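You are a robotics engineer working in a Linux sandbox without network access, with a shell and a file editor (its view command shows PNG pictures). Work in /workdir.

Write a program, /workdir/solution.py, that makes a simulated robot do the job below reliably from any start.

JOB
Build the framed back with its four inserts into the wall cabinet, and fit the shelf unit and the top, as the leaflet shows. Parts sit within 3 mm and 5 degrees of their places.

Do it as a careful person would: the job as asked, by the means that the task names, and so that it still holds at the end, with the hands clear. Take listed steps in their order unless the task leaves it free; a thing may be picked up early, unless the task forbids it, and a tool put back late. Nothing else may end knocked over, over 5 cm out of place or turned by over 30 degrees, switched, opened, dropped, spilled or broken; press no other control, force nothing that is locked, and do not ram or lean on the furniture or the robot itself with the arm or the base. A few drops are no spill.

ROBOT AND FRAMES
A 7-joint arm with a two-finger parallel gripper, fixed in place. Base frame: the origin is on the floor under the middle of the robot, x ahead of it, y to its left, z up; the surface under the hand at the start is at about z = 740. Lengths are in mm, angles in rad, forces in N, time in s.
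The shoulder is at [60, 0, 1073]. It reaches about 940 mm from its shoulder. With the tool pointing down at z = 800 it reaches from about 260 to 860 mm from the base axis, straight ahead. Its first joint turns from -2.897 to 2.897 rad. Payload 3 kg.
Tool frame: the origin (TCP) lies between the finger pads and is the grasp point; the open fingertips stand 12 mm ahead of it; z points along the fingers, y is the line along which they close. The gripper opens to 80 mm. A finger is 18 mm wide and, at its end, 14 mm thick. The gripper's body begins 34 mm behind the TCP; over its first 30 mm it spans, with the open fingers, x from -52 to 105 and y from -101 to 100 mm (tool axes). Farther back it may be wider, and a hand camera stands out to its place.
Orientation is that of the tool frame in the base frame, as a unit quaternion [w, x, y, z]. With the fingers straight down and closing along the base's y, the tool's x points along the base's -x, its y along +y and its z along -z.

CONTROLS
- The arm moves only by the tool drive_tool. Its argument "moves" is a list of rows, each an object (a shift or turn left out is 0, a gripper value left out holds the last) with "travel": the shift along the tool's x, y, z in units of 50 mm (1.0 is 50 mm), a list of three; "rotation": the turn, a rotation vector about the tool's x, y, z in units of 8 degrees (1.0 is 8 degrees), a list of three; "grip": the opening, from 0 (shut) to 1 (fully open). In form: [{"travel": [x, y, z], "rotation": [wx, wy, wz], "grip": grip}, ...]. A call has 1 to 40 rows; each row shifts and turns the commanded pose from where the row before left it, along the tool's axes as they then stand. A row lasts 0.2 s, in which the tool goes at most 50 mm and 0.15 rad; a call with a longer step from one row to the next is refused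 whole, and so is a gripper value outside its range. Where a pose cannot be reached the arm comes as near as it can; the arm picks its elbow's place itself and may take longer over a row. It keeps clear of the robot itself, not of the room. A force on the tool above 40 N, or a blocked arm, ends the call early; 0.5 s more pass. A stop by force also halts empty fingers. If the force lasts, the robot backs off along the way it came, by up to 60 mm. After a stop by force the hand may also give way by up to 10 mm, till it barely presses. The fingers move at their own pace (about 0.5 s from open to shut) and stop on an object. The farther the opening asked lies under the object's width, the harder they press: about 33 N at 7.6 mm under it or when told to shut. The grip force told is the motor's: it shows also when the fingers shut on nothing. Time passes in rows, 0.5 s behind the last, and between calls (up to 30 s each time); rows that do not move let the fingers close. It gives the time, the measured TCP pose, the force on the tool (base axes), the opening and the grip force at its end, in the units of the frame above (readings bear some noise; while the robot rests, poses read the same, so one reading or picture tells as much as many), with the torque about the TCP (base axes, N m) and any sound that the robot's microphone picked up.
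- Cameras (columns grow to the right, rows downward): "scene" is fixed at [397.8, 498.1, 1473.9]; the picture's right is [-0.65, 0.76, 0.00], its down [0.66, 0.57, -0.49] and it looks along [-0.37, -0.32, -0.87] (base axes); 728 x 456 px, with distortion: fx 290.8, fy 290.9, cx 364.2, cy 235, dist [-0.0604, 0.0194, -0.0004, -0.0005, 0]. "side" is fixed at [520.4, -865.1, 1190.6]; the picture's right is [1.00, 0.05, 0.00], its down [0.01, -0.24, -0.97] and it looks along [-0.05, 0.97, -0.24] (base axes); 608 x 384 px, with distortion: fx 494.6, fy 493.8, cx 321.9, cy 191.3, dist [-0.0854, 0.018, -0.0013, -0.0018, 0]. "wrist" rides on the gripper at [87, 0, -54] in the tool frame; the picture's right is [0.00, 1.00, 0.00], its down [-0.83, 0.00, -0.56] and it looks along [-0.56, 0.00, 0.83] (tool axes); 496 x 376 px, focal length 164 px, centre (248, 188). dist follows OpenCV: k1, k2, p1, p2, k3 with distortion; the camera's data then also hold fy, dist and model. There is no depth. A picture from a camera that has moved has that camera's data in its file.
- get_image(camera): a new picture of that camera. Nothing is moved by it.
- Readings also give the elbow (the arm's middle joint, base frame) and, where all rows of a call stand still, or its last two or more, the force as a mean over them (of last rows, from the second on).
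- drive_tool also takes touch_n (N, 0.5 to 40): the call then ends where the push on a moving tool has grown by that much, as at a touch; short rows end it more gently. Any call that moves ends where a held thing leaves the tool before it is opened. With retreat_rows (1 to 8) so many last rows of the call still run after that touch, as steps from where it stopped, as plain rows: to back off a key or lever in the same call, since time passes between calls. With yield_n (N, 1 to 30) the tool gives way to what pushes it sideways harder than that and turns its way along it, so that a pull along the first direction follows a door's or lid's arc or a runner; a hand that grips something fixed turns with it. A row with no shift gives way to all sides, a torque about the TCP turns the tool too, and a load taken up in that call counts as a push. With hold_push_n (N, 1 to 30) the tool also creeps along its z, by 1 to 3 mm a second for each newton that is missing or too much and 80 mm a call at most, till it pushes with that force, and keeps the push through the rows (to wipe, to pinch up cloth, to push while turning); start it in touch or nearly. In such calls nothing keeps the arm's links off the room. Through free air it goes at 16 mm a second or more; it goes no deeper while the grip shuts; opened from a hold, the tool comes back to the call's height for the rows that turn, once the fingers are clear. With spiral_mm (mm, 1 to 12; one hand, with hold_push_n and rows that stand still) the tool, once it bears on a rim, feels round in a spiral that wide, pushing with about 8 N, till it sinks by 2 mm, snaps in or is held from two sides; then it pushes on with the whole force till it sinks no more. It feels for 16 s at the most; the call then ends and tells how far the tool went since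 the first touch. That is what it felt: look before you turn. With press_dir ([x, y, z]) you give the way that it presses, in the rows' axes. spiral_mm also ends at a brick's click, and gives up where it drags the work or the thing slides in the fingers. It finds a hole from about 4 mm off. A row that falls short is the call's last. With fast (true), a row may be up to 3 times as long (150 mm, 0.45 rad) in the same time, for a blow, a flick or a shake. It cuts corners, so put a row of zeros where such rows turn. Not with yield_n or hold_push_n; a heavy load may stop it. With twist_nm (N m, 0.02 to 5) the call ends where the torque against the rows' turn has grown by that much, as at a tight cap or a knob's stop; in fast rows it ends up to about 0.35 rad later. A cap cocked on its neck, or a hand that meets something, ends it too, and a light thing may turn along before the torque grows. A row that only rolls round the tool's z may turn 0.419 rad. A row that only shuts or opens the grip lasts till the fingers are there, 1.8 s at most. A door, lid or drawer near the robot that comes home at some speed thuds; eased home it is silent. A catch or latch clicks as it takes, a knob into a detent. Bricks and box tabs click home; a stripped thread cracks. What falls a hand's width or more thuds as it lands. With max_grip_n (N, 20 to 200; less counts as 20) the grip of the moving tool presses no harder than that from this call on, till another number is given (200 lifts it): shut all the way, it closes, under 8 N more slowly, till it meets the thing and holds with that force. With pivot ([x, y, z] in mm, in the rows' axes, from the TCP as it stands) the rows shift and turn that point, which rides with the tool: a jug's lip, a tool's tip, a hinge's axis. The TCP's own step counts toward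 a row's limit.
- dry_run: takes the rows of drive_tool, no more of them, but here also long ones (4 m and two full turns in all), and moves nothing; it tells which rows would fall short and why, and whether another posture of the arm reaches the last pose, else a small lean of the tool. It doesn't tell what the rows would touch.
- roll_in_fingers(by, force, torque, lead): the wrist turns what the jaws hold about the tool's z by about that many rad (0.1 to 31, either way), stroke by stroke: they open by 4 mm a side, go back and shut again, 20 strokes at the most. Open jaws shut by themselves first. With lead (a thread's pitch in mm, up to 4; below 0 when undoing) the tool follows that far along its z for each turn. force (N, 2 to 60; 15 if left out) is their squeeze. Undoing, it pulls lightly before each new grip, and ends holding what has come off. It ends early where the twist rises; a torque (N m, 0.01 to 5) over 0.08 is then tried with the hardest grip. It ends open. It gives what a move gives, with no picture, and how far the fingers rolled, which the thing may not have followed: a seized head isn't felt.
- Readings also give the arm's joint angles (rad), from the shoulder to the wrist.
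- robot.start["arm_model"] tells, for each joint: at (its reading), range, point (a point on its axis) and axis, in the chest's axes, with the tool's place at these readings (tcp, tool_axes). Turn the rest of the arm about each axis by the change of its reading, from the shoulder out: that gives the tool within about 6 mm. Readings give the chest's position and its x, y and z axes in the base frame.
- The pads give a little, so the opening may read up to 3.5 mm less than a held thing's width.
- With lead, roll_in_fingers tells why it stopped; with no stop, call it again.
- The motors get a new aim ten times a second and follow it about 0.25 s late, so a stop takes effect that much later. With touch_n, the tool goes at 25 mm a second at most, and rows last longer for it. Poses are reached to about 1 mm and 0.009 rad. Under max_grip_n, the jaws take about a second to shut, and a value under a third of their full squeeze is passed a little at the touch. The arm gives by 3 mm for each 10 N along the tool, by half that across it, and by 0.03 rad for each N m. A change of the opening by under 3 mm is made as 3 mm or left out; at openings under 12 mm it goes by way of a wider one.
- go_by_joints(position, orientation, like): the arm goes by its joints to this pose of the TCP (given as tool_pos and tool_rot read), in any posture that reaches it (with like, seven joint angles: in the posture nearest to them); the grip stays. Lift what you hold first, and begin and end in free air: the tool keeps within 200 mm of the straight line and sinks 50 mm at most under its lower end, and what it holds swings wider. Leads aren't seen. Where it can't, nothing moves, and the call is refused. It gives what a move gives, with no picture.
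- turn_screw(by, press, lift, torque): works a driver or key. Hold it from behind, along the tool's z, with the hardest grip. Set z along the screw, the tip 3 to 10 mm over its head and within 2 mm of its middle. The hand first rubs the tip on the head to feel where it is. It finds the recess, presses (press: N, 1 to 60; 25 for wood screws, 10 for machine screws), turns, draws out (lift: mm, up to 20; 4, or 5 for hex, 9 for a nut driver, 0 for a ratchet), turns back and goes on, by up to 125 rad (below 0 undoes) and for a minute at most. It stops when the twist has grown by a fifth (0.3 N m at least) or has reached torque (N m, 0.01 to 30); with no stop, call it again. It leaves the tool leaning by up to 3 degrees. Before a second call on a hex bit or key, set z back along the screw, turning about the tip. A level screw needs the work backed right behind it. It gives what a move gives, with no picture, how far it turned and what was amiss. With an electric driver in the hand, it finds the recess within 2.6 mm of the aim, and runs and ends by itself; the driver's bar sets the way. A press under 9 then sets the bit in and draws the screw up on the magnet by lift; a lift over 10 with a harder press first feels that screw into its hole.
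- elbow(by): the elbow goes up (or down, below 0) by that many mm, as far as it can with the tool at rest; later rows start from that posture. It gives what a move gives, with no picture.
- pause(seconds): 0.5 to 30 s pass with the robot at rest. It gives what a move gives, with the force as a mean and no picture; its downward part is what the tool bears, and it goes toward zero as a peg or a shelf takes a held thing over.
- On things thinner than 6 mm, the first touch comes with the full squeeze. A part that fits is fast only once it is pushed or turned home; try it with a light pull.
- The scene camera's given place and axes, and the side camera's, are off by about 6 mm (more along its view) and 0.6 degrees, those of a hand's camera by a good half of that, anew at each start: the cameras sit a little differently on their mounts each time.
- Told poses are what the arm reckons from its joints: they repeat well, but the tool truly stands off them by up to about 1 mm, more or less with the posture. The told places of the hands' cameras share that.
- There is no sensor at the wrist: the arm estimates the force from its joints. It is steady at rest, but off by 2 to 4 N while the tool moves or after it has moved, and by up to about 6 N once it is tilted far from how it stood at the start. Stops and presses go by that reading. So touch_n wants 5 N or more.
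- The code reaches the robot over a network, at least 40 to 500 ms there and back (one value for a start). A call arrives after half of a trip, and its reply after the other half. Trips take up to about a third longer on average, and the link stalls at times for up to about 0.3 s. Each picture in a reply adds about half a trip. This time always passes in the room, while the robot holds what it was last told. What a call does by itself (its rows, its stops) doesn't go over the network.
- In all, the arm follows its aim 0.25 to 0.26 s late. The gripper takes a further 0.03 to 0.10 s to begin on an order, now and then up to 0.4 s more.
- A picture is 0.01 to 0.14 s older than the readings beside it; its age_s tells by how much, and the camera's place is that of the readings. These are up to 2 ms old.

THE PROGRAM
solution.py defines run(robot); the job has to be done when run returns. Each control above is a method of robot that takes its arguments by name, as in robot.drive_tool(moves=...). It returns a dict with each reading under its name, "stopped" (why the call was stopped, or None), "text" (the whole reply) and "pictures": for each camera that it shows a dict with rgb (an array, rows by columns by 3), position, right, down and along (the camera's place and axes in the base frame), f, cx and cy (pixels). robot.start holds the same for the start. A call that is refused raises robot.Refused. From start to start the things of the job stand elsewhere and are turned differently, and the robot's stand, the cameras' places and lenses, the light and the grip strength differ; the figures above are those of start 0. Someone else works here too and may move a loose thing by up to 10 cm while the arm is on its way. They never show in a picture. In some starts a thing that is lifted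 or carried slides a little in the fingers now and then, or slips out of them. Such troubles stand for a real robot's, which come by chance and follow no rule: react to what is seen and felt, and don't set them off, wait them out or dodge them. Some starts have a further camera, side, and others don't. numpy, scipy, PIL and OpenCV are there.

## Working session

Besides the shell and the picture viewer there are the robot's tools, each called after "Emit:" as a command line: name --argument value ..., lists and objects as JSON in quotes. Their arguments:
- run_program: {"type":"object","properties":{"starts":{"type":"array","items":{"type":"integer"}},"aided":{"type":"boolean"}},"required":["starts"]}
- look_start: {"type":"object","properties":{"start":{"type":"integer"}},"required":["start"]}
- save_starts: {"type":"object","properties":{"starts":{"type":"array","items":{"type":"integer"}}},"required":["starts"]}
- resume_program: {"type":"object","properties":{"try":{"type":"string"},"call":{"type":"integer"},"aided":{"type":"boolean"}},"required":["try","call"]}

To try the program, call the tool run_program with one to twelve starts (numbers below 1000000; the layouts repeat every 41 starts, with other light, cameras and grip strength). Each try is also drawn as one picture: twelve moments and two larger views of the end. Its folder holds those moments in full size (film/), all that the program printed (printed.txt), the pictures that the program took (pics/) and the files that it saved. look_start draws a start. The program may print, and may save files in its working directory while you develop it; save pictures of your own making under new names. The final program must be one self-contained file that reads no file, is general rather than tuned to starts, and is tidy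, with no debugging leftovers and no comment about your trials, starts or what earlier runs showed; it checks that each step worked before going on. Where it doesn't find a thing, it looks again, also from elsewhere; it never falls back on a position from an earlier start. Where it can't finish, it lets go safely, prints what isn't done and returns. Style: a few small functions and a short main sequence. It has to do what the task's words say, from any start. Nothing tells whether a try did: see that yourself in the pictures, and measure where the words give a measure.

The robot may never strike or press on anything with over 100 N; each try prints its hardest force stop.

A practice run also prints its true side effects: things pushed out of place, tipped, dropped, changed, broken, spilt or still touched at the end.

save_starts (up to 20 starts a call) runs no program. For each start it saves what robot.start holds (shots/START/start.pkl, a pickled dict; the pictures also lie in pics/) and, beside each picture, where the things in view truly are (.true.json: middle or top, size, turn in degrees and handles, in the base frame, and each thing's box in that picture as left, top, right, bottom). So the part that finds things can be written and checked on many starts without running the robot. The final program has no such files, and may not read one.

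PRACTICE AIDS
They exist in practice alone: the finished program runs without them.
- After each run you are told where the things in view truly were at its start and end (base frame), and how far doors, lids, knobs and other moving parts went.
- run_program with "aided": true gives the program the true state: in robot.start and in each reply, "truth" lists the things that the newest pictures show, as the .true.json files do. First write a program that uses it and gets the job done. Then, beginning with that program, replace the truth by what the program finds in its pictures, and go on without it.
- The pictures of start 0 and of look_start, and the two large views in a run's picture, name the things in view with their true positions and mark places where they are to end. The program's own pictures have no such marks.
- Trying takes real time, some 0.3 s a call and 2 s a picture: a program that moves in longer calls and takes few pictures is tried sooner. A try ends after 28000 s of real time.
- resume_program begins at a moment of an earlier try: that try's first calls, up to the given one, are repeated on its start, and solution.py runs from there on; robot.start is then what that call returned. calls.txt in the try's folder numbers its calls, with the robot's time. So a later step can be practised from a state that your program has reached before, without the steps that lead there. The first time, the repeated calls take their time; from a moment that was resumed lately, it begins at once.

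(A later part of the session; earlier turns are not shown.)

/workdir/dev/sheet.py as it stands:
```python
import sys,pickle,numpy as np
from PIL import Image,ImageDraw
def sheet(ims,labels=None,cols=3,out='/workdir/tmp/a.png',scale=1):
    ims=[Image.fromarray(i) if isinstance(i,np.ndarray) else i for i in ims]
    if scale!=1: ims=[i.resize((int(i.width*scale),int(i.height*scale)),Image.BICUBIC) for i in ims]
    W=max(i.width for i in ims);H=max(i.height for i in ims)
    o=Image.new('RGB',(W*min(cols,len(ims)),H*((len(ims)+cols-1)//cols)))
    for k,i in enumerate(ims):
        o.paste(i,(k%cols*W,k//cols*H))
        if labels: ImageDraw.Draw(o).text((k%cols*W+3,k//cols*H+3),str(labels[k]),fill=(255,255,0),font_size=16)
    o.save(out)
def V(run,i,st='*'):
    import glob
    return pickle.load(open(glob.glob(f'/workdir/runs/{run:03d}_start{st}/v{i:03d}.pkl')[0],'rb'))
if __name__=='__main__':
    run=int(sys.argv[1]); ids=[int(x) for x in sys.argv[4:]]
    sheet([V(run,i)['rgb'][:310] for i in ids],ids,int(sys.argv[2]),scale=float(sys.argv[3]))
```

```bash
cd /workdir && cat src/b_vision.py
```

```text
# ---------------------------------------------------------------- vision

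MOUNT = pose(86.6, 0, -54) @ pose(ry=-34.21) @ pose(rz=90)
FREE_ROWS = 298                     # the gripper's body hides the rows below
RESTING = (3, 3, 0.7, 0.15, 0.15, 1.5)      # how far off a guess may be, for a thing that stands on the bench
TUMBLED = (4, 4, 4, 6, 6, 3), (2, 2, 2, 3, 3, 1)      # and, in two rounds, for one that lies anyhow


class View:
    """A wrist picture, with the tool's pose and the camera's mount on it."""

    def __init__(self, picture, position, opening, mount):
        self.image = picture["rgb"].astype("f4")
        red, green = np.log(self.image[..., 0] + 25), np.log(self.image[..., 1] + 25)
        self.lightness, self.redness = (red + green) / 2, 2.5 * (red - green)
        self.f, self.centre = picture["f"], np.array([picture["cx"], picture["cy"]]) - 0.5
        axes = Rotation.from_matrix(np.transpose([picture[k] for k in ("right", "down", "along")])).as_matrix()
        self.tool = pose(*position)
        self.tool[:3, :3] = axes @ MOUNT[:3, :3].T
        self.mount = mount
        self.free = np.zeros(self.lightness.shape, bool)
        self.free[5:FREE_ROWS, 5:-5] = True
        self.free &= ~self.cover([Thing(fingers(round(opening)), self.tool)], 3)

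    def cover(self, things, margin=0):
        """The pixels in which the view shows any of some things, and those within a margin of them."""
        mask = np.zeros(self.lightness.shape, "u1")
        for thing in things:
            for box in thing.shape.hull:
                points = apply(inv(self.camera) @ thing.pose, list(itertools.product(*np.linspace(*box.T, 4).T)))
                if len(points := points[points[:, 2] > 10]):
                    cv2.fillConvexPoly(mask, cv2.convexHull(self.pixels(points).round().astype("i4")), 1)
        return cv2.dilate(mask, np.ones((2 * margin + 1,) * 2, "u1")) > 0

    @property
    def camera(self):
        return self.tool @ self.mount

    def pixels(self, points):
        return (self.centre + self.f * points[..., :2] / np.maximum(points[..., 2:], 1)).astype("f4")

    def frames(self, points):
        """Whether points, given in the camera's frame, fall within the picture and clear of the fingers."""
        u = self.pixels(points).clip(0, np.array(self.free.shape[::-1]) - 1).astype(int)
        return (points[..., 2] > 15) & self.free[u[..., 1], u[..., 0]]

    def brightness(self, grid, red=False):
        """Log brightness, or redness, at a grid of points, and a weight that tells how well each is seen."""
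        points = apply(inv(self.camera), grid)
        level = cv2.remap(self.redness if red else self.lightness, self.pixels(points), None, cv2.INTER_LINEAR)
        return level, self.frames(points) * 300 / (norm(points, axis=2) + 100)

    def unhidden(self, points, things):
        """Whether no thing stands between the camera and each point."""
        free = np.ones(len(points), bool)
        for thing in things:
            back = inv(thing.pose)
            eye = apply(back, self.camera[:3, 3])
            times = (thing.shape.boxes - eye[:, None]) / (apply(back, points[free]) - eye + 1e-9)[:, None, :, None]
            enter, leave = times.min(3).max(2), times.max(3).min(2)
            free[free] = ~((enter < leave) & (enter < 1) & (leave > 0)).any(1)
        return free


class Edges:
    """The samples of a thing's edges that a view shows, and how they move in it as the thing moves in a frame."""

    def __init__(self, view, thing, scene, frame):
        shape, to_camera = thing.shape, inv(view.camera) @ thing.pose
        points = apply(to_camera, shape.points)
        stride = 1 + int(np.median(norm(points, axis=1)) / 170)
        i = np.flatnonzero(view.frames(points))[::stride]
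        screens = [thing] + without(thing, scene)
        i = i[view.unhidden(apply(thing.pose, shape.points[i] + 0.03 * shape.outward[i]), screens)]
        self.view, self.edge, self.pixels, points = view, shape.edge[i], view.pixels(points[i]), points[i]
        along = view.pixels(points + to_camera[:3, :3].T[shape.axis[i]]) - self.pixels
        length = norm(along, axis=1) + 1e-9
        self.normal = along[:, ::-1] * (1, -1) / length[:, None]
        self.worth = np.minimum(length * stride / 1.5, 1)
        a, b = cKDTree(self.pixels).query_pairs(3, output_type="ndarray").T
        crowded = abs(((self.pixels[a] - self.pixels[b]) * self.normal[a]).sum(1)) > 0.25
        self.worth[np.r_[a[crowded], b[crowded]]] *= 0.15
        depth, to_frame = points[:, 2:], inv(frame) @ view.camera
        slope = view.f / depth * np.c_[self.normal, -(self.normal * points[:, :2] / depth).sum(1)]
        outward = shape.outward[i] @ thing.pose[:3, :3].T
        self.darker = np.sign((slope @ view.camera[:2, :3].T * outward[:, :2]).sum(1)) * (abs(outward[:, 2]) > 0.5)
        slope = slope @ to_frame[:3, :3].T
        self.jacobian = np.c_[slope, np.radians(np.cross(apply(to_frame, points), slope))]

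    def steps(self, reach):
        """Size and contrast of the picture's steps along each normal, every half pixel up to reach + 0.5.

        A level face is brighter than what lies beside it, so a step the other way counts for less.
        """
        across, profile = np.arange(-reach - 1, reach + 1.1, 0.5)[:, None] * self.normal[:, None], 0
        for side in (-1.2, 0, 1.2):
            at = ((self.pixels + side * self.normal[:, ::-1] * (1, -1))[:, None] + across).astype("f4")
            profile = profile + cv2.remap(self.view.image, at[..., 0], at[..., 1], cv2.INTER_CUBIC) / 3
        change = profile[:, 2:] - profile[:, :-2]
        size = norm(change, axis=2)
        wrong_way = change.sum(2) * self.darker[:, None] > 0
        return size, size / (norm(profile[:, 1:-1], axis=2) + 50) * np.where(wrong_way, 0.35, 1)

    def errors(self, tolerance=0.4, reach=2):
        """How far along each normal the nearest clear step lies, its weight, and how far it confirms the sample."""
        size, contrast = self.steps(reach)
        at = np.arange(-reach, reach + 0.1, 0.5)
        contrast = contrast[:, 1:-1] * (size[:, 1:-1] >= size[:, :-2]) * (size[:, 1:-1] > size[:, 2:])
        row, k = np.arange(len(size)), (contrast * np.exp(-2 * (at / reach) ** 2)).argmax(1)
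        before, peak, after = size[row, k], size[row, k + 1], size[row, k + 2]
        error = at[k] + (0.25 * (before - after) / np.minimum(before - 2 * peak + after, -1e-6)).clip(-0.5, 0.5)
        distinct = (contrast[row, k] / 0.08 - 0.25).clip(0, 1)
        variance = 0.25 ** 2 + 0.1 ** 2 * np.bincount(self.edge, self.worth * distinct)[self.edge]
        weight = self.worth * distinct ** 2 / variance / (1 + (error / tolerance) ** 2) ** 2
        return error, weight, self.worth * distinct / (1 + (error / 0.7) ** 4)


def in_sight(thing, views, scene):
    """Whether some views should show a good part of a thing's edges."""
    return sum(Edges(view, thing, scene, np.eye(4)).worth.sum() for view in views) > 60


def vote(sets, sigma):
    """The shift, of about sigma at most, that lays the most edge samples on steps in the pictures."""
    jacobian, worth = np.concatenate([e.jacobian for e in sets]), np.concatenate([e.worth for e in sets])
    reach = int(min(24, 2.5 * norm(jacobian * sigma, axis=1).max())) + 1
    table = np.concatenate([e.steps(reach)[1] for e in sets])
    table = worth[:, None] * table / (table + 0.15)
    table[:, (0, -1)] = 0
    rows, dice = np.arange(len(table))[::1 + len(table) // 500], np.random.default_rng(0)
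    best = np.zeros((1, 6))
    for spread, count in ((1, 3000), (0.3, 30), (0.1, 30), (0.04, 20)):
        tries = np.r_[best, np.repeat(best, count, 0) + spread * dice.normal(size=(len(best) * count, 6))]
        cells = (2 * (tries * sigma) @ jacobian[rows].T + 2 * reach + 1.5).astype(int).clip(0, table.shape[1] - 1)
        merit = table[rows, cells].sum(1) * (1 - 0.004 * np.square(tries).sum(1))
        best = tries[np.argsort(-merit)[:30]]
    return best[0] * sigma


def fit(thing, views, scene, sigma=RESTING, frame=None, carried=()):
    """Move a thing's model onto its edges in the views; sigma tells how far off it may be along the frame's axes.

    The edges of things that it carries may help. Returns the share of the visible edges that the pictures confirm.
    """
    start, shift, score, prior = thing.pose, np.zeros(6), 0, np.diag(1 / np.square(sigma))
    frame = pose(*thing.middle) if frame is None else frame
    for turn in range(5):
        sets = [e for view in views for t in (thing, *carried) if len((e := Edges(view, t, scene, frame)).edge)]
        if not sets:
            return 0
        if turn == 0:
            shift = vote(sets, np.array(sigma))
        else:
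            jacobian = np.concatenate([e.jacobian for e in sets])
            error, weight, confirmed = np.hstack([e.errors(1.6 / turn) for e in sets])
            shift += np.linalg.solve(prior + jacobian.T * weight @ jacobian, jacobian.T @ (weight * error) - prior @ shift)
            score = confirmed.sum() / (3 + sum(e.worth.sum() for e in sets))
        thing.pose = frame @ pose(*shift) @ inv(frame) @ start
    return score


def slid(part, views):
    """The shift along its length that puts a long part's ends where some views show them; its long edges fit anywhere."""
    shape, axis = part.shape, part.shape.long
    along, shifts = shape.points[:, axis] - shape.middle[axis], np.arange(-110, 111)
    ends, evidence = np.flatnonzero((shape.axis != axis) & (abs(along) > abs(along).max() - 12)), np.zeros(len(shifts))
    for view in views:
        i = ends[view.unhidden(apply(part.pose, shape.points[ends] + 0.03 * shape.outward[ends]), [part])]
        if len(i):
            grids = [shape.points[i] + np.eye(3)[axis] * (shifts[:, None] + side * np.sign(along[i]))[..., None] for side in (-1, 1)]
            (inner, seen), (outer, also_seen) = (view.brightness(apply(part.pose, grid)) for grid in grids)
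            step = (inner - outer) * (seen * also_seen > 0)
            evidence += (np.maximum(step, -0.35 * step) / (abs(step) + 0.15)).sum(1)
    print("   slid", shifts[evidence.argmax()], "%.1f %.1f" % (evidence.max(), evidence[abs(shifts) < 3].max()))
    return np.eye(3)[axis] * shifts[evidence.argmax()] * (evidence.max() > 1.3 * evidence[abs(shifts) < 3].max() + 3)


def cross_edges(view, pixels, upper, shape):
    """How clearly a view shows a flat part's cross edges, for many sets of pixels at which they may be.

    An insert's upper corner is a faint line over its whole width, and at its lower one the red colour ends.
    """
    def response(image, *kernel):
        return cv2.remap(cv2.filter2D(cv2.blur(image, (3, 1)), -1, np.c_[list(kernel)]), pixels, None, cv2.INTER_CUBIC)

    image = np.log(view.image + 20)
    step = norm(response(image, -1, -1, -1, 5, 6, 0, -6, -5, 1, 1, 1), axis=2) / 12
    if shape is INSERT:
        line = step + 1.5 * response(image.mean(2), -1, 0, 2, 0, -1).clip(0)
        end = np.minimum(step, response(view.redness, -1, -1, -1, 0, 1, 1, 1).clip(0) / 3)
        step = np.where(upper, line[:, upper].min(1, keepdims=True), 2 * end ** 2)
    return step / (step + 0.15)


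def slipped(load, views, scene, slide, pivot, proof):
    """Place in the hand of a flat part that may have slid or pivoted, by at most so much.

    It is seen edge-on, so only its cross edges tell. Those that no background can mimic must give some proof.
    """
    shape, view, pads, red = load.shape, views[-1], pose(*inv(load.place)[:3, 3]), load.shape is INSERT
    i = (shape.axis == 1) & (abs(shape.points[:, 1]) < 5.2) & (shape.points[:, 0] * load.place[0, 0] > -20)
    i[i] = view.unhidden(apply(load.pose, shape.points[i] + 0.03 * shape.outward[i]), [load])
    marks = np.concatenate([shape.points[i] * (1, spread, 1) for spread in ((0.2, 0.7, 1.25) if red else (1,))])
    upper = marks[:, 2] > shape.middle[2]
    if upper.all() or not upper.any():
        return load.place
    slips = np.array(list(itertools.product(np.arange(-slide, 0.8 + 0.7 * slide * red, 0.25),
                                            np.linspace(-pivot, pivot, min(10 * pivot, 120) + 1))))
    places = load.place @ pads @ np.array([pose(z=z, ry=turn) for z, turn in slips]) @ inv(pads)
    points = marks @ places[:, :3, :3].transpose(0, 2, 1) + places[:, None, :3, 3]
    u = view.pixels(apply(inv(view.mount), points))
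    batches = np.array_split(apply(view.tool, points).reshape(-1, 3) - (0, 0, 4), 40)
    clear = np.concatenate([view.unhidden(batch, scene) for batch in batches]).reshape(points.shape[:2])
    evidence = np.where(clear & (u[..., 1] < FREE_ROWS + 8), np.min([cross_edges(v, u, upper, shape) for v in views], 0), 0.25)
    top, bottom = evidence[:, upper].mean(1), evidence[:, ~upper].mean(1)
    merit, telling = (top + bottom, top / 3 + bottom) if red else (top + bottom / 2, top)
    best = (merit - abs(slips) @ (0.002 if red else 0.003, 0.008) - 0.006 * slips[:, 0].clip(0)).argmax()
    gain = telling[best] - telling[(abs(slips) <= ((1.3, 1.2) if red else (0.5, 0.3))).all(1)].max()
    print("   slip", slips[best], "%.2f %.2f %+.2f" % (top[best], bottom[best], gain))
    return places[best] if gain > proof else load.place


def brightness_slopes(views, corner, size, cell, height, red):
    """Which way it grows brighter on a level plane: as the views agree, and by the darkest that any of them shows."""
    def slope(level, scale):
        level = cv2.GaussianBlur(level, (0, 0), 0.7)
        both = np.array([cv2.Sobel(level, -1, 1, 0), cv2.Sobel(level, -1, 0, 1)])
        return both / (norm(both, axis=0) + scale)

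    x, y = np.meshgrid(np.arange(size) * cell, np.arange(size) * cell)
    grid = np.dstack([x + corner[0], y + corner[1], np.full(x.shape, height)])
    total, count, darkest = 0, 0.3, np.float32(6)
    for view in views:
        level, weight = view.brightness(grid, red)
        total, count = total + weight * slope(level, 0.3), count + weight
        darkest = np.where(weight > 0, np.minimum(darkest, level), darkest)
    return (total / count + slope(darkest, 1) * (count > 0.9)) / 2


def outline(shape, rest):
    """Points on the rims of the faces that look up as the shape lies, and their directions into these faces."""
    faces = shape.outward[:, :, None] * rest[:3, :3].T
    upper = faces[np.arange(len(faces)), faces[:, :, 2].argmax(1)]
    sideways = faces.sum(1) - upper
    beside = shape.points + 0.1 * sideways @ rest[:3, :3]
    above = shape.points[:, None] + np.outer(np.arange(2, 80, 4), rest[2, :3])
    keep = np.flatnonzero((upper[:, 2] > 0.4) & (distance(beside, shape.hull) > 0.05)
                          & (distance(above, shape.hull).min(1) > 0))
    edges = [keep[shape.edge[keep] == edge] for edge in np.unique(shape.edge[keep])]
    keep = np.concatenate([e[np.linspace(0, len(e) - 1, int(1.5 * len(e) ** 0.5) + 1).astype(int)] for e in edges])
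    return apply(rest, shape.points[keep]), -sideways[keep, :2] / norm(sideways[keep, :2], axis=1, keepdims=True)


def candidates(shape, rest, views, centre, radius):
    """Likely poses of a shape that lies as in rest, but shifted and turned: where its outline fits the views."""
    rest = pose(*-apply(rest, shape.middle)[:2]) @ rest
    points, inward = outline(shape, rest)
    cell = 5.0 if shape.radius > 220 else 3.0
    margin, size = int(shape.radius / cell) + 2, int(2 * radius / cell) + 1
    corner = np.asarray(centre[:2]) - radius
    heights, level = np.unique(2 * (points[:, 2] / 2).round(), return_inverse=True)
    slopes = [brightness_slopes(views, corner - margin * cell, size + 2 * margin, cell, h, shape in CHERRY) for h in heights]
    best, best_yaw = np.zeros((2, size, size), "i2")
    for yaw in range(0, 360, 2):
        turn = pose(rz=yaw)[:2, :2].T
        spots = (points[:, :2] @ turn / cell).round().astype(int) + margin
        maps, total = {}, np.zeros_like(best)
        for (x, y), k, way in zip(spots, level, inward @ turn):
            key = (k, *way.round(2))
            if key not in maps:
                maps[key] = (100 * np.tensordot(way, slopes[k], 1)).astype("i2")
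            total += maps[key][y:y + size, x:x + size]
        best_yaw[total > best] = yaw
        best = np.maximum(best, total)
    for _ in range(7):
        _, peak, _, (x, y) = cv2.minMaxLoc(best)
        place = pose(*corner + cell * np.array([x, y]), rz=best_yaw[y, x])
        footprint = cv2.convexHull(((apply(place, points)[:, :2] - corner) / cell).round().astype("i4"))
        cv2.polylines(cv2.fillConvexPoly(best, footprint, 0), [footprint], True, 0, 3)
        yield peak / 100 / len(points), place @ rest


def traces(view, shape, scene):
    """For each pixel: 1 where it has a shape's colour, 0 where something else explains that, and down to -1 where it has not."""
    bench = view.cover([Thing(BENCH_TOP, first(FURNITURE, scene).pose)])
    level, middle, spread = (view.redness, 0.58, 0.12) if shape in CHERRY else (view.redness + view.lightness, 0.5, 0.25)
    level = level - np.median(level[bench & view.free & ~view.cover(scene, 3)])
    colour = (np.minimum(level - middle, 1.35 - level if shape in CHERRY else 1) / spread).clip(-1, 1)     # the tray is redder
    alike = [thing for thing in scene if shape not in CHERRY or thing.shape in (*CHERRY, LEAFLET)]
    weight = np.where(colour > 0, bench & ~view.cover(alike, 2), np.where(view.cover(scene), 0.3, 1))
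    return (colour * weight * view.free).astype("f4")


class Silhouettes:
    """How well the silhouette of a shape covers its traces in some views, whichever way it lies."""

    def __init__(self, shape, views, scene):
        self.shape, self.dice = shape, np.random.default_rng(0)
        self.tables = [(view, traces(view, shape, scene)) for view in views]
        points = self.dice.uniform(shape.low - 0.5, shape.high + 0.5, (40000, 3))
        points = points[abs(distance(points, shape.hull)) < 0.5][:300]
        self.normals = 100 * (distance(points[:, None] + 0.01 * np.eye(3), shape.hull) - distance(points, shape.hull)[:, None])
        self.points = points - shape.middle

    def overlap(self, middles, turns, unknown=0):
        """The traces that the shape covers in each of many poses, and the whole area that it covers."""
        covered = area = 0
        for view, table in self.tables:
            at, axes = apply(inv(view.camera), middles), view.camera[:3, :3].T @ turns
            facing = (-(at / norm(at, axis=1, keepdims=True))[:, None] @ axes)[:, 0] @ self.normals.T
            found = cv2.remap(table, view.pixels(self.points @ axes.transpose(0, 2, 1) + at[:, None]), None, cv2.INTER_LINEAR)
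            covered += (np.where(found, found, unknown) * facing.clip(0)).sum(1)
            area += facing.clip(0).sum(1)
        return covered, area

    def likeness(self, place):
        return 0.1 + 0.7 * np.divide(*self.overlap(apply(place, [self.shape.middle]), place[None, :3, :3], 0.3))[0]

    def search(self, centre, radius):
        """The poses near a point that cover the most, found by climbing from many random ones."""
        middles = self.dice.uniform((-radius, -radius, 0), (radius, radius, 90), (200, 300, 3)) + (*centre[:2], BENCH)
        hits = sum(cv2.remap(table, view.pixels(apply(inv(view.camera), middles)), None, 0) for view, table in self.tables)
        middles = middles.reshape(-1, 3)[np.argsort(-hits.ravel())[:2000], None]
        turns = Rotation.random(2000, self.dice).as_matrix()[:, None]
        arms = np.sqrt(np.square(self.points).sum(1).mean() - np.square(self.points).mean(0))
        for count, step in zip(np.geomspace(200, 10, 24).astype(int), np.geomspace(9, 0.7, 24)):
            middles[..., 2] = np.maximum(middles[..., 2], BENCH - (turns[:, :, 2] @ self.points.T).min(2))
            merit = self.overlap(middles.reshape(-1, 3), turns.reshape(-1, 3, 3))[0].reshape(len(middles), -1)
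            chains = np.argsort(-merit.max(1))[:count]
            middles, turns = middles[chains, merit[chains].argmax(1), None], turns[chains, merit[chains].argmax(1), None]
            moves = step * self.dice.normal(size=(count, 14, 6)) * self.dice.uniform(size=(count, 14, 1)) * (np.arange(14) > 0)[:, None]
            middles = middles + moves[..., :3]
            turns = turns @ Rotation.from_rotvec(moves[..., 3:].reshape(-1, 3) / arms).as_matrix().reshape(count, 14, 3, 3)
        return [pose(*middle, *Rotation.from_matrix(turn).as_rotvec(degrees=True)) @ pose(*-self.shape.middle)
                for middle, turn in zip(middles[:, 0], turns[:, 0])]
```

```bash
cd /workdir && sed -n 245,342p runs/052_start511/log.txt | grep -vE "go_by|travel" | sed -E 's/  +/ /g; s/ T=\[[^]]*\]//' | cut -c1-170; cat dev/t111.py; cat dev/top.py | head -60; cat dev/dv.py | head -50
```

```text
 groove 62.9
 #186 drive t=303.4 p=[298.3, 338.8, 1014.4] F=[0.1, 0.8, 0.5] w=16.9 
 #187 drive t=304.4 p=[298.4, 338.9, 1014.6] F=[0.5, 0.3, 2.0] w=12.0 
 gripped 12.0 [-0.59 0.02 0.02 -0.01 0.19 -0.23]
 #188 drive t=306.1 p=[298.5, 338.7, 1045.1] F=[0.0, 0.8, -0.1] w=12.0 
 #189 drive t=307.1 p=[298.4, 338.9, 1104.5] F=[0.4, 1.0, -1.8] w=12.0 
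 #190 drive t=311.7 p=[298.4, 338.7, 1164.9] F=[1.1, 0.5, -0.7] w=12.0 
 #201 drive t=330.1 p=[132.3, 434.8, 832.7] F=[-0.6, -1.1, -0.1] w=12.0 
 #203 picture
 #204 drive t=332.0 p=[132.2, 435.0, 812.8] F=[-1.4, -2.2, 0.9] w=12.0 
 #206 picture
 fit bottom rail 0.95 [ 0. 0.24 -0.15 -0.01 -0.09 0.06] 0.95 [-0. 0.23 -1.06 -0. 1.34 0.06]
 #207 drive t=334.6 p=[132.2, 435.3, 800.2] F=[-1.0, -0.6, 1.9] w=12.0 
 #208 drive t=335.8 p=[131.7, 434.5, 787.8] F=[0.6, -0.8, 0.5] w=12.0 
 #210 picture
 fit bottom rail 0.96 [ 0. -0.01 -0.14 0. -0.08 0. ] 0.96 [-0. -0.03 -0.97 0.01 1.41 -0.01]
 #211 drive t=338.8 p=[131.4, 434.3, 779.9] F=[-0.5, -1.9, -1.6] w=12.0 
 at [ 0. 0. 18. 0. 0. 0.] [-0.84 -0.68 18.15 0.06 0.01 0.18] 
 #212 drive t=339.9 p=[132.6, 435.7, 777.3] F=[0.4, -1.0, -1.0] w=12.0 
 at [ 0. 0. 15. 0. 0. 0.] [ 0.36 0.72 15.55 0.06 0.01 0.18] 
 #213 drive t=341.6 p=[132.4, 435.2, 761.3] F=[0.1, -0.6, -0.2] w=12.0 stopped in row 4: the force on the tool changed by as much a
 at [ 0. 0. -3. 0. 0. 0.] [ 0.35 0.35 -0.25 0.17 -0.01 0.09] STOP
 #215 picture
 fit bottom rail 0.95 [ 0. -0.04 -0.1 0. -0.06 0. ] 0.96 [ 0. -0.06 0.11 0.01 1.11 -0.03]
 end [ 0.01 0.4 -0.52 0.04 0.07 0.18] left -0.3
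 #216 drive t=344.0 p=[132.4, 435.4, 761.3] F=[-0.3, -0.2, -0.5] w=36.0 
 #217 drive t=345.6 p=[145.3, 407.4, 794.3] F=[-0.4, -0.2, -1.9] w=36.0 
 #218 drive t=346.6 p=[145.2, 407.7, 844.1] F=[0.0, -1.0, 1.5] w=36.0 
! stood up bottom rail 0
 hold bottom rail 7.1 [ 50. 0. -25. -0. -0. -180.] [0. 0. 0. 0. 0. 0.]
 #219 drive t=348.6 p=[145.3, 407.6, 844.2] F=[0.3, -1.1, 1.4] w=16.9 
 #220 drive t=350.1 p=[144.9, 406.5, 924.0] F=[-2.1, 0.2, 2.6] w=16.9 
 #224 drive t=358.5 p=[13.9, 520.9, 855.2] F=[-0.9, 0.3, 0.2] w=16.9 
 #226 picture
 #227 drive t=361.3 p=[13.9, 520.3, 934.9] F=[1.2, -1.7, -1.1] w=16.9 
 #231 drive t=367.9 p=[55.1, 596.4, 855.0] F=[-0.1, 0.7, 1.7] w=16.9 
 #233 picture
 slid 91 8.7 2.7
 watch [('bottom rail', 0.86)]
 far fit 0.85 [90.75 0.52 0.51 0. 0. 0.18]
 #234 drive t=370.3 p=[55.0, 596.4, 855.1] F=[-0.1, 0.8, 1.6] w=16.9 
 #235 drive t=371.3 p=[54.9, 596.0, 894.4] F=[0.6, 0.1, -0.1] w=16.9 
 #240 picture
 #244 picture
 #248 picture
 watch [('carcass', 0.71), ('middle rail', 0.73), ('top rail', 0.77)]
 slid -89 35.4 10.3
 hold bottom rail 7.2 [ 50. 0. -25. -0. -0. -180.] [0. 0. 0. 0. 0. 0.]
 #249 drive t=388.1 p=[116.5, 469.4, 1060.0] F=[0.2, -1.4, 0.3] w=16.9 
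 #254 drive t=398.2 p=[13.1, 520.7, 855.3] F=[1.2, -0.3, 1.6] w=16.9 
 #256 picture
 #257 drive t=401.0 p=[12.7, 520.4, 935.4] F=[-0.1, -0.8, 0.6] w=16.9 
 #261 drive t=407.8 p=[54.6, 596.2, 855.3] F=[-0.9, -0.5, -0.6] w=16.9 
 #263 picture
 slid 92 8.9 2.5
 watch [('bottom rail', 0.9)]
 far fit 0.89 [92.16 0.2 0.83 0. 0.01 -0.09]
 #264 drive t=410.1 p=[54.5, 596.2, 855.4] F=[-0.9, -0.6, -0.6] w=16.9 
 #265 drive t=411.1 p=[53.3, 595.8, 895.0] F=[-1.4, -3.2, 0.8] w=16.9 
"""t111.py RUN 'call numbers' cols scale [x0 x1 y0 y1]: crops of wrist pictures"""
from dv import *
run=sys.argv[1]; ids=eval(sys.argv[2]); cols=int(sys.argv[3]); z=float(sys.argv[4]); b=list(map(int,sys.argv[5:9])) or [0,496,0,330]
L=rec.load('/workdir/runs/'+run)
ims=[]
for i in ids:
    im=cv2.resize(np.ascontiguousarray(L[i][2]['pictures']['wrist']['rgb'][b[2]:b[3],b[0]:b[1],::-1]),None,fx=z,fy=z,interpolation=cv2.INTER_CUBIC); cv2.putText(im,str(i),(4,18),0,0.6,(0,255,255),2); ims.append(im)
while len(ims)%cols: ims.append(0*ims[0])
cv2.imwrite('/workdir/tmp/a.png',np.vstack([np.hstack(ims[i:i+cols]) for i in range(0,len(ims),cols)]))
from t14 import *
def plan_view(scene,hands=(),s=0.5):
    im=np.full((int(1250*s),int(1100*s),3),40,'u1')
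    px=lambda P:np.c_[(P[:,0]+100)*s,(1000-P[:,1])*s].round().astype('i4')
    B=[(apply(t.pose,list(itertools.product(*b))),t) for t in scene for b in t.shape.hull]
    for C,t in sorted(B,key=lambda c:c[0][:,2].max()):
        h=C[:,2].max()-BENCH; cv2.fillConvexPoly(im,cv2.convexHull(px(C)),(int(90+min(h,200)*.8),int(160-min(h,200)*.5),70))
    for T,op in hands:
        for b in hand(op).hull: cv2.polylines(im,[cv2.convexHull(px(apply(T,list(itertools.product(*b)))))],True,(120,200,255))
    cv2.circle(im,tuple(px(SHOULDER[None])[0]),int(796*s),(255,255,255)); cv2.circle(im,tuple(px(SHOULDER[None])[0]),5,(255,255,255))
    return im
if __name__=='__main__':
    S=list(map(int,sys.argv[1:])); sheet([plan_view(scene_of(s),s=.42) for s in S],S,4)
import os; os.environ['OMP_NUM_THREADS']='1'; os.environ['OPENBLAS_NUM_THREADS']='1'
import sys; sys.path.insert(0,'/workdir/dev')
from sol import *
import sol, time, pickle, glob
from sheet import sheet, V
np.set_printoptions(suppress=True,precision=2,linewidth=170)
def pp(T): return np.r_[T[:3,3],Rotation.from_matrix(T[:3,:3]).as_euler('xyz',degrees=True)]
def draw(v,things,scene=None,z=2,box=None,col=(0,255,0)):
    im=cv2.resize(v.image.clip(0,255).astype('u1'),None,fx=z,fy=z,interpolation=cv2.INTER_CUBIC)
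    for t in things:
        if t.pose is None: continue
        u=Edges(v,t,things if scene is None else scene,np.eye(4)).pixels
        for p in u: cv2.circle(im,(int((p[0]+.5)*z*16-8),int((p[1]+.5)*z*16-8)),8,col,-1,cv2.LINE_AA,4)
    return im[:310*z] if box is None else im[box[1]*z:box[3]*z,box[0]*z:box[2]*z]

import rec
def views_of(d,mount=None,idx=False):
    L=rec.load(glob.glob('/workdir/runs/'+d)[0]); out={}; mount=MOUNT.copy() if mount is None else mount
    for n,(name,kw,r) in enumerate(L):
        if isinstance(r,str): continue
        if name=='get_image' and kw['camera']=='wrist': out[n]=View(r['pictures']['wrist'],last['tool_pos'],last['gripper_width'],mount)
        elif 'tool_pos' in r: last=r
    return out if idx else list(out.values())
def step_pics(run,step):
    """call numbers of the pictures in a step"""
    out=[];on=False
    for l in open(f'/workdir/runs/{run}/log.txt'):
        if l.startswith('STEP'): on=int(l.split()[1])==step
        if on and l.strip().endswith('picture'): out.append(int(l.split()[0][1:]))
    return out
class A_: 
    def __init__(s): s.mount=MOUNT.copy()
def state(run,n=None):
    fs=sorted(glob.glob(f'/workdir/runs/{run}/state*.pkl'),key=lambda f:int(f.split('state')[-1][:-4]))
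    if n is not None: fs=[f for f in fs if int(f.split('state')[-1][:-4])<=n]
    a=A_(); sc,ex=rec.restore(a,fs[-1]); return a,sc
def pics(run,step,which=None):
    a,sc=state(run); vs=views_of(run,a.mount,True); ids=step_pics(run,step)
    return [vs[i] for i in (ids if which is None else [ids[k] for k in which])]
```

```bash
cd /workdir/dev && python3 t111.py 052_start511 '[226,233]' 2 1.6 && cd .. && grep -h "^   slid" runs/04*/log.txt runs/05*/log.txt | awk '$3>1.3*$4+3{print $2,$3,$4}' | sort -k2 -n | awk '{printf "%s/%s/%s  ",$1,$2,$3}' | cut -c1-3000
```

```text
-77/7.9/2.3  91/8.7/2.7  92/8.7/3.1  93/8.7/3.1  92/8.8/2.7  92/8.9/2.5  92/8.9/3.2  93/9.0/2.5  -80/9.1/2.3  92/9.3/3.0  93/9.3/2.6  20/9.4/4.5  68/12.8/4.5  -50/13.3/5.8  -36/14.3/5.1  -28/15.0/7.2  -7/15.2/4.8  20/15.9/8.5  -53/16.1/7.0  76/16.3/7.2  102/16.4/8.8  31/16.6/10.2  -23/17.6/9.2  64/17.6/9.0  41/18.1/5.2  -27/18.5/8.2  65/18.8/11.3  -102/19.9/7.0  100/20.2/12.7  -54/20.5/4.1  37/22.4/4.9  108/22.8/14.3  99/22.9/14.5  5/23.6/11.8  -10/24.0/9.0  -41/24.0/9.4  46/24.4/13.5  -16/24.6/2.2  -30/25.1/11.0  -82/25.2/9.9  24/26.1/15.4  -30/26.6/17.9  67/26.9/11.3  16/28.6/11.9  27/29.2/6.4  27/30.2/11.4  -13/30.3/12.5  -71/30.3/10.1  -91/31.1/10.4  65/31.5/7.6  -9/31.6/1.9  -92/32.3/12.5  -94/32.4/11.8  -93/32.6/11.0  29/33.0/18.8  -30/33.1/22.7  -91/33.2/10.4  -92/33.5/10.2  -91/33.9/12.0  -84/34.0/19.2  24/34.4/14.2  -90/34.9/10.6  -89/35.4/10.3  -19/35.6/20.4  -87/36.3/6.4  -39/39.6/16.9  37/41.8/6.9  -83/42.3/19.3  -95/44.2/27.0  -32/46.0/20.7  22/46.9/27.9  105/47.8/19.3  5/48.6/16.6  -87/49.0/13.2  -11/50.1/14.5  28/51.2/20.8  -7/56.8/31.8  -100/57.1/11.3  -98/58.8/10.6  54/60.0/9.5  -10/60.5/28.5  64/60.5/39.1  -42/60.8/24.5  15/63.8/42.3  22/64.1/11.5  -107/66.9/17.5  89/76.3/18.8  -21/76.4/16.8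  -14/77.0/11.4  -5/77.9/27.9  -8/81.3/14.0  -30/83.8/43.0  8/84.7/29.4  -35/85.7/8.0  5/86.2/36.3  -33/86.8/8.1  -21/87.2/5.9  30/87.2/6.7  -16/87.4/5.8  -21/87.6/6.0  -34/87.7/8.0  19/88.0/6.9  -36/88.2/9.9  -32/88.4/7.1  22/88.8/6.5  34/89.5/7.4  -13/90.3/10.4  -12/90.4/8.8  -28/90.4/10.3  29/90.4/8.8  -25/90.7/9.5  33/91.2/7.3  5/91.7/47.1  52/92.2/19.7  -33/92.9/8.5  -32/93.6/8.7  27/93.9/12.3  -16/96.4/7.1  -6/96.5/35.8  32/97.0/24.1  34/97.7/6.9  33/99.9/13.9  -18/100.0/5.6  10/101.3/15.3  -6/102.5/36.2  -35/103.9/6.4  -24/104.2/7.4  25/104.3/6.7  -31/105.1/5.3  -6/105.2/40.4  -25/105.9/6.2  29/106.0/13.4  -29/106.5/6.5  29/106.9/16.6  -5/107.2/42.9  -6/107.8/42.1  -6/107.9/29.4  25/108.3/8.6  -35/108.4/22.9  32/108.5/6.6  17/108.6/6.2  -32/109.0/8.7  53/109.3/24.6  35/109.4/7.6  33/109.5/5.3  -108/110.0/68.4  32/110.2/5.8  24/110.7/5.9  29/111.1/6.0  18/111.7/14.2  33/112.6/5.5  -28/112.9/8.9  -6/113.0/34.7  -34/116.6/11.9  15/118.1/11.1  6/119.0/39.5  -17/125.6/11.2  -16/126.3/11.0  30/130.9/9.6  -29/145.9/27.3  32/146.3/14.2  -27/154.0/42.9  9/157.9/105.2  6/173.0/54.6  -60/256.7/26.9  -61/260.7/28.3  -69/786.3/50.6  
```

View /workdir/tmp/a.png

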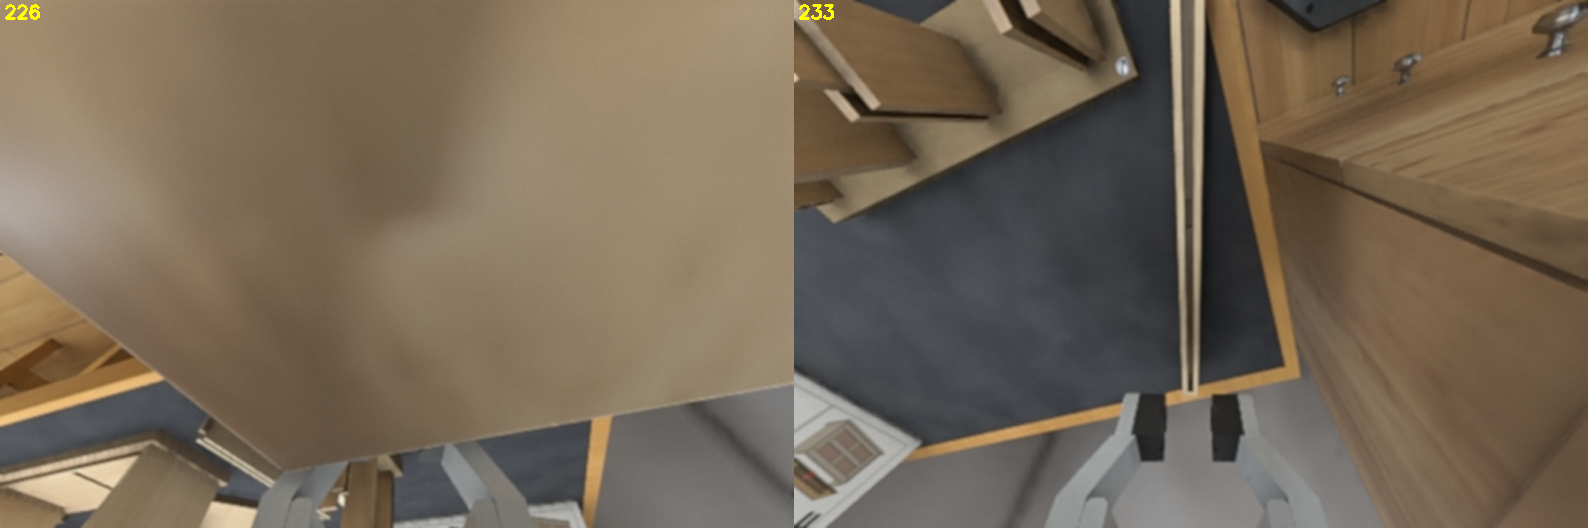

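```bash
cd /workdir && for r in 512 517; do echo == $r; grep -nE "^!|STEP|hold|shift|far fit|near fit|gripped|Not done|^   end|slip " runs/052_start$r/log.txt | sed -E 's/  +/ /g' | cut -c1-150 | awk '/STEP 10/{p=1} /STEP 9/&&r==517{p=1} p' r=$r | head -60; done
```

```text
== 512
1173:STEP 10 insert
1174: hold insert 5.8 [-12.5 13.74 -34.5 85.58 32.85 32.85] [0. 0. 0. 0. 0. 0.]
1186: far fit 0.94 [ 0.57 -0.51 0.2 0.01 -0.01 -0.01]
1189: near fit 0.93 [-0.06 0.14 -0.08 0.02 0.03 0.02]
1192: gripped 67.6 [ 0.53 0.03 -0.04 -0.17 -0.05 -0.06]
1218: end [ 0.49 -0.34 -0.04 0.44 0.04 0.19] left 0.0
1222:! stood up insert 3
1223: hold insert -0.7 [-39.5 -0. -61. 73.21 0. 164.44] [0. 0. 0. 0. 0. 0.]
1232: far fit 0.68 [-0.17 0.78 0.9 0.07 0. 0.2 ]
1235: near fit 0.74 [-0.38 0.14 -0.01 0. 0. 0.27]
1238: gripped 4.2 [-0.09 -0.15 -0.63 -0.19 -0. 0.21]
1250: slip [-0.25 1. ] 0.94 0.61 +0.00
1257: slip [-0.5 3. ] 0.92 0.65 +0.09
1270: slip [-0.5 7. ] 0.83 0.25 +0.22
1272: end [ 6.67 -1.12 6. 0.11 -6.37 0.33] left 12.4
1283: slip [-0.5 3.8] 0.93 0.25 +0.07
1285: end [ 3.27 -0.51 3.32 0.34 -3.77 0.39] left 7.1
1299: slip [-0.5 1.6] 0.90 0.25 +0.01
1301: end [-0.93 -0.38 0.34 -0.57 0.22 0.16] left 0.6
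1305:! stood up insert 0
1306: hold insert 1.2 [ -15. 0. -46. -0. -0. -180.] [0. 0. 0. 0. 0. 0.]
1313: far fit 0.87 [ 0.59 0.03 0.05 -0.2 0.02 0.63]
1316: near fit 0.70 [-0.27 0.09 0. -0.15 -0.01 -0.04]
1319: gripped 4.2 [ 0.83 0.21 -0.05 -0.06 -0.04 -0.01]
1333: slip [11. 9.6] 0.70 0.49 +0.49
1341: slip [0.25 0.2 ] 0.60 0.50 +0.00
1352: slip [-0.25 0. ] 0.67 0.25 -0.00
1355: end [ 0.34 0.67 72.47 -0.02 -0.63 0.25] left 73.1
1366: slip [1. 3.8] 0.29 0.67 +0.29
1369: end [ 2.21 -0.17 73.74 -0. -4.39 0.24] left 78.1
1383: end [ 0.44 1.21 69.76 -0.1 -0.14 0.14] left 69.9
1389: end [ 0.25 0.36 58.94 -0.34 -0.09 0.14] left 59.0
1402: end [-1.78 0.11 6.44 0.05 -0.16 -0.11] left 6.6
1417: end [-2.94 -1.28 5.97 -0.03 0.13 -0.61] left 6.1
1432: end [-2.41 1.67 5.86 -0.23 -0.08 -1.08] left 5.9
1447: end [-2.23 0.7 5.94 0.12 -0.07 -0.61] left 6.0
1450:! withdraw
1458: slip [2.25 2. ] 0.58 0.43 +0.16
1466: slip [0.25 0.2 ] 0.62 0.48 -0.00
1477: slip [1. 1.4] 0.54 0.51 +0.02
1480: end [ 0.17 -0.28 74.04 -0.19 -0.3 -0.15] left 74.3
1491: slip [0.5 2.6] 0.72 0.28 +0.26
1494: end [ 0.56 1.35 73.03 -0.07 -2.69 0.45] left 75.7
1505: slip [1. 2.8] 0.58 0.42 +0.19
1508: end [ 1.15 -0.88 75.48 -0.34 -2.92 0.59] left 78.4
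1519: slip [0.5 0.2] 0.50 0.54 +0.00
1522: end [ 2.53 0.16 79.13 -0.24 0.26 -0.22] left 79.4
1534: end [-2.01 0.3 69.89 0.26 0.42 0.13] left 70.3
1540: end [-0.14 0.11 58.5 -0.11 0.17 0.16] left 58.7
1553: end [-2.11 1.19 12.76 0.17 -0.4 -0.25] left 13.2
1569: end [-2.5 1.05 13.58 0.04 0.19 -0.29] left 13.8
1585: end [-2.27 -0.04 13.69 0.15 0.14 -0.05] left 13.8
1601: end [-3.81 0.23 13.95 -0.16 0.76 -0.64] left 14.7
1620: end [-2.78 0.77 12.96 -0.03 0.06 -0.35] left 13.0
1623:! put back
1631:Not done, as there is no place to put the insert down. Still to fit: insert, top rail, top.
1633:! end
== 517
812:STEP 9 insert
813: hold insert 8.3 [ 12.5 13.74 -34.5 -39.46 -102.8 102.8 ] [0. 0. 0. 0. 0. 0.]
826: far fit 0.76 [-0.05 -0.62 0.01 -0. -0.05 0.01]
829: near fit 0.75 [-0.16 0.23 0.08 0.01 0.04 -0.02]
832: gripped 67.5 [-0.11 0.36 0.6 0.09 0.11 -0.01]
862: end [-0.02 -0.61 -2.33 -0.85 -0.12 0.25] left -2.2
866:! stood up insert 2
867: hold insert -1.1 [ 39.5 0. -61. 0. -48. 0. ] [0. 0. 0. 0. 0. 0.]
879: far fit 0.55 [ 0.28 0.15 0.16 -0.23 0.02 -0. ]
882: near fit 0.45 [ 0.07 0.14 0.12 -0.01 0.03 -0.08]
885: gripped 4.2 [-0.05 0.11 -0.61 0.06 -0.2 -0.23]
897: slip [-0.5 -4.6] 0.92 0.41 +0.12
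904: slip [-1.75 -5. ] 0.92 0.11 -0.15
917: slip [1. 3.] 0.08 0.25 +0.02
919: end [ 0.48 0.65 1.87 0.12 -0.35 -0.04] left 2.2
923:! stood up insert 0
924: hold insert 3.3 [ 15. 0. -46. 0. -12. 0.] [0. 0. 0. 0. 0. 0.]
930: far fit 0.76 [-0.06 -0.03 -0.47 0.03 0. -0.17]
933: near fit 0.58 [ 0.12 0.01 0.04 0.01 -0.01 -0.01]
936: gripped 4.2 [ 0.24 0.03 0.01 0.01 -0.12 -0.28]
946: slip [-8.75 11.8 ] 0.69 0.00 +0.04
954: slip [-0.25 1.4 ] 0.63 0.00 +0.00
966: end [-0.76 0.46 69.72 -0.45 -0.13 -0.07] left 69.9
971: slip [-0.5 1.4] 0.70 0.25 +0.00
974: end [-0.22 0.62 62.13 0.32 0.06 -0.07] left 62.2
985: slip [-0.25 0. ] 0.63 0.25 +0.00
988: end [-0.4 1.65 60.98 1.01 -0.01 0.04] left 61.0
999: slip [-0.5 0. ] 0.67 0.25 +0.00
1002: end [-0.58 0.69 60.04 -0.12 0.13 -0.13] left 60.2
1014: end [ 0.76 0.13 59.5 -0.17 0.03 -0.05] left 59.5
1020: end [ 0.74 0.23 49.33 -0.2 -0.63 0.03] left 50.0
1032: end [ 0.85 -0.69 46.7 -0.09 -0.62 0.07] left 47.3
1044: end [-0.35 1.04 40.15 0.09 0.44 -0.13] left 40.6
1056: end [ 0.43 0.62 31.4 0.23 0.48 -0.05] left 31.9
1059:! withdraw
1067: slip [-16.75 2.5 ] 0.66 0.00 +0.18
1075: slip [-0.25 0. ] 0.67 0.00 -0.00
1087: end [-0.23 0.32 70.35 -0.17 -0.1 -0.06] left 70.5
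1092: slip [-0.25 0. ] 0.74 0.25 +0.00
1095: end [-0.54 0.11 59.81 -0.44 -0.08 -0.1 ] left 59.9
1108: end [ 0.6 0.12 10.15 0.09 0.18 -0.04] left 10.3
1125: end [-0.56 2.66 9.52 0.08 0.89 0.31] left 10.4
1142: end [ 0.91 0.28 10.57 0.52 -0.64 -0.04] left 11.2
1159: end [ 3.31 0.98 8.18 0.16 -0.38 0.06] left 8.6
1174: end [-1.92 0.1 10.99 0.12 -0.48 -0.41] left 11.5
1177:! put back
1186: slip [-0.25 0.5 ] 0.80 0.00 +0.00
1193: slip [0. 0.] 0.82 0.00 +0.00
1203: slip [0. 0.] 0.85 0.25 -0.00
1205: end [-0.03 0.25 0.1 0.22 -0.11 0.07] left 0.2
1214:! stood up insert 0
1215: hold insert 3.3 [ 15. 0. -46. 0. -12. 0.] [0. 0. 0. 0. 0. 0.]
1222: far fit 0.43 [-0.23 -0.28 -0.13 0.03 -0.01 -0.03]
1379:Not done, as the insert is not found. Still to fit: insert, insert, top rail, top.
1381:! end
```

```bash
cd /workdir/dev && cat ends.py | head -20; python3 ends.py 052_start512 052_start514 052_start515 052_start517 052_start518 052_start520
```

```text
import sys
from PIL import Image, ImageDraw
runs=sys.argv[1:]; W=Image.new('RGB',(1500,330*((len(runs)+2)//3)))
for k,r in enumerate(runs):
    im=Image.open(f'/workdir/runs/{r}/film.png').convert('RGB').crop((80,780,460,1000)).resize((500,330),Image.LANCZOS); ImageDraw.Draw(im).text((5,5),r,fill='yellow'); W.paste(im,(500*(k%3),330*(k//3)))
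W.save('/workdir/tmp/a.png')
```

View /workdir/tmp/a.png

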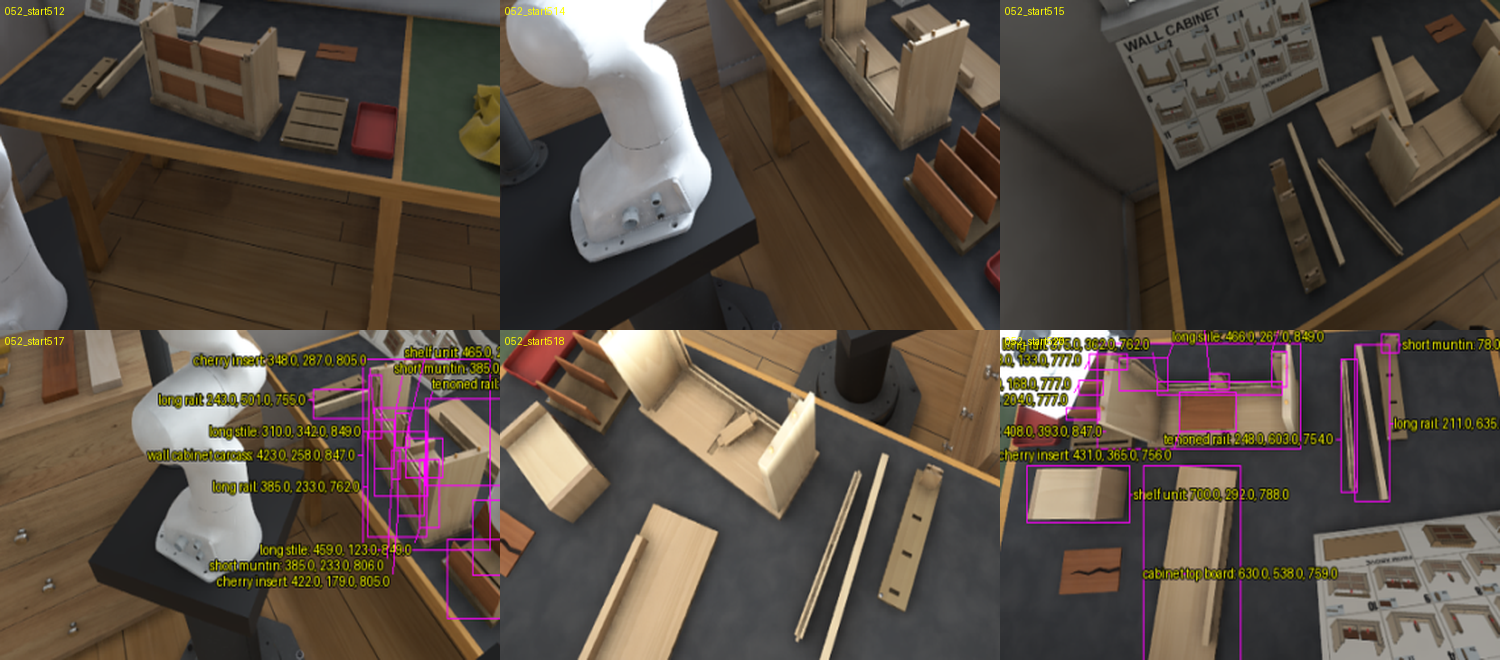

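```bash
cd /workdir && sed -n 812,945p runs/052_start517/log.txt | grep -E "picture|^!|gripped" | tr -s ' ' | cut -c1-30 | tr '\n' ' '; sed -n 1214,1380p runs/052_start517/log.txt | grep -vE "go_by|travel|drive" | tr -s ' ' | cut -c1-110 | head -70
```

```text
 #555 picture  #558 picture  gripped 67.5 [-0.11 0.36 0.6   #573 picture  #576 picture  #579 picture  #582 picture  #587 picture ! stood up insert 2  #600 picture  #603 picture  gripped 4.2 [-0.05 0.11 -0.61  #613 picture  #616 picture  #619 picture  #622 picture  #629 picture ! stood up insert 0  #636 picture  #639 picture  gripped 4.2 [ 0.24 0.03 0.01   #647 picture  #650 picture ! stood up insert 0
 hold insert 3.3 [ 15. 0. -46. 0. -12. 0.] [0. 0. 0. 0. 0. 0.]
 #799 picture
 watch [('carcass', 0.76), ('top', 0.74)]
 far fit 0.43 [-0.23 -0.28 -0.13 0.03 -0.01 -0.03]
 #807 picture
 #811 picture
 #815 picture
 watch [('carcass', 0.78), ('top', 0.76)]
 crack [0.53 0.76]
 insert 4 0.76 0.12 [812. 287. 743.] [0. 1. 0.01]
 crack [0.53 0.76]
 insert 4 0.76 0.12 [812. 287. 743.] [ 0. 1. -0.01]
 crack [0.53 0.76]
 insert 4 0.75 0.11 [812. 287. 743.] [-0. 1. 0.01]
 crack [0.53 0.76]
 insert 4 0.74 0.13 [812. 287. 742.] [-0. 1. 0.]
 crack [0.53 0.76]
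 insert 4 0.74 0.1 [812. 287. 743.] [0. 1. 0.01]
 crack [0.53 0.76]
 insert 4 0.73 0.09 [812. 287. 743.] [0. 1. 0.01]
 crack [0.53 0.76]
 insert 4 0.72 0.09 [812. 287. 743.] [ 0. 1. -0.01]
 crack [0.53 0.76]
 insert 4 0.72 0.09 [811. 287. 743.] [ 0. 1. -0.01]
 crack [0.53 0.76]
 insert 4 0.72 0.08 [812. 287. 743.] [ 0. 1. -0.01]
 crack [0.53 0.76]
 insert 4 0.72 0.08 [812. 287. 743.] [ 0. 1. -0.01]
 crack [0.53 0.76]
 insert 4 0.71 0.08 [812. 287. 743.] [ 0. 1. -0.01]
 crack [0.54 0.76]
 insert 4 0.68 -0.23 [804. 281. 756.] [-0. 1. -0.]
 crack [0.55 0.72]
 insert 4 0.61 -0.34 [799. 277. 764.] [ 0. 1. -0.]
 #821 picture
 #825 picture
 #829 picture
 watch [('carcass', 0.77), ('top', 0.81)]
 crack [0.53 0.76]
 insert 4 0.73 0.12 [812. 287. 743.] [-0. 1. -0.02]
 crack [0.53 0.76]
 insert 4 0.73 0.11 [812. 287. 743.] [-0. 1. -0.02]
 crack [0.53 0.76]
 insert 4 0.72 0.1 [812. 287. 743.] [0. 1. 0.02]
 crack [0.53 0.76]
 insert 4 0.72 0.1 [812. 287. 743.] [0. 1. 0.01]
 crack [0.53 0.76]
 insert 5 0.72 0.1 [812. 287. 743.] [ 0. -1. -0.01]
 crack [0.53 0.76]
 insert 4 0.71 0.12 [812. 287. 742.] [-0. 1. -0.]
 crack [0.53 0.76]
 insert 4 0.7 0.09 [812. 287. 743.] [ 0. 1. -0.02]
 crack [0.53 0.76]
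 insert 4 0.7 0.08 [812. 287. 743.] [ 0. 1. -0.02]
 crack [0.53 0.76]
 insert 4 0.7 0.08 [812. 287. 743.] [0. 1. 0.01]
 crack [0.53 0.76]
 insert 4 0.7 0.08 [812. 287. 743.] [-0. 1. -0.02]
 crack [0.53 0.76]
 insert 4 0.66 0.04 [812. 287. 743.] [0. 1. 0.01]
 crack [0.54 0.77]
 insert 4 0.64 -0.24 [805. 281. 754.] [-0. 1. 0.]
 crack [0.55 0.73]
 insert 4 0.55 -0.46 [800. 277. 763.] [-0. 1. -0.]
 crack [0.01 0.25]
 insert 4 0.17 -0.01 [634. 124. 742.] [0. 1. 0.]
 crack [0.63 0.13]
 insert 4 0.15 0.6 [635. 123. 754.] [0. 1. 0.]
 crack [0.63 0.11]
```

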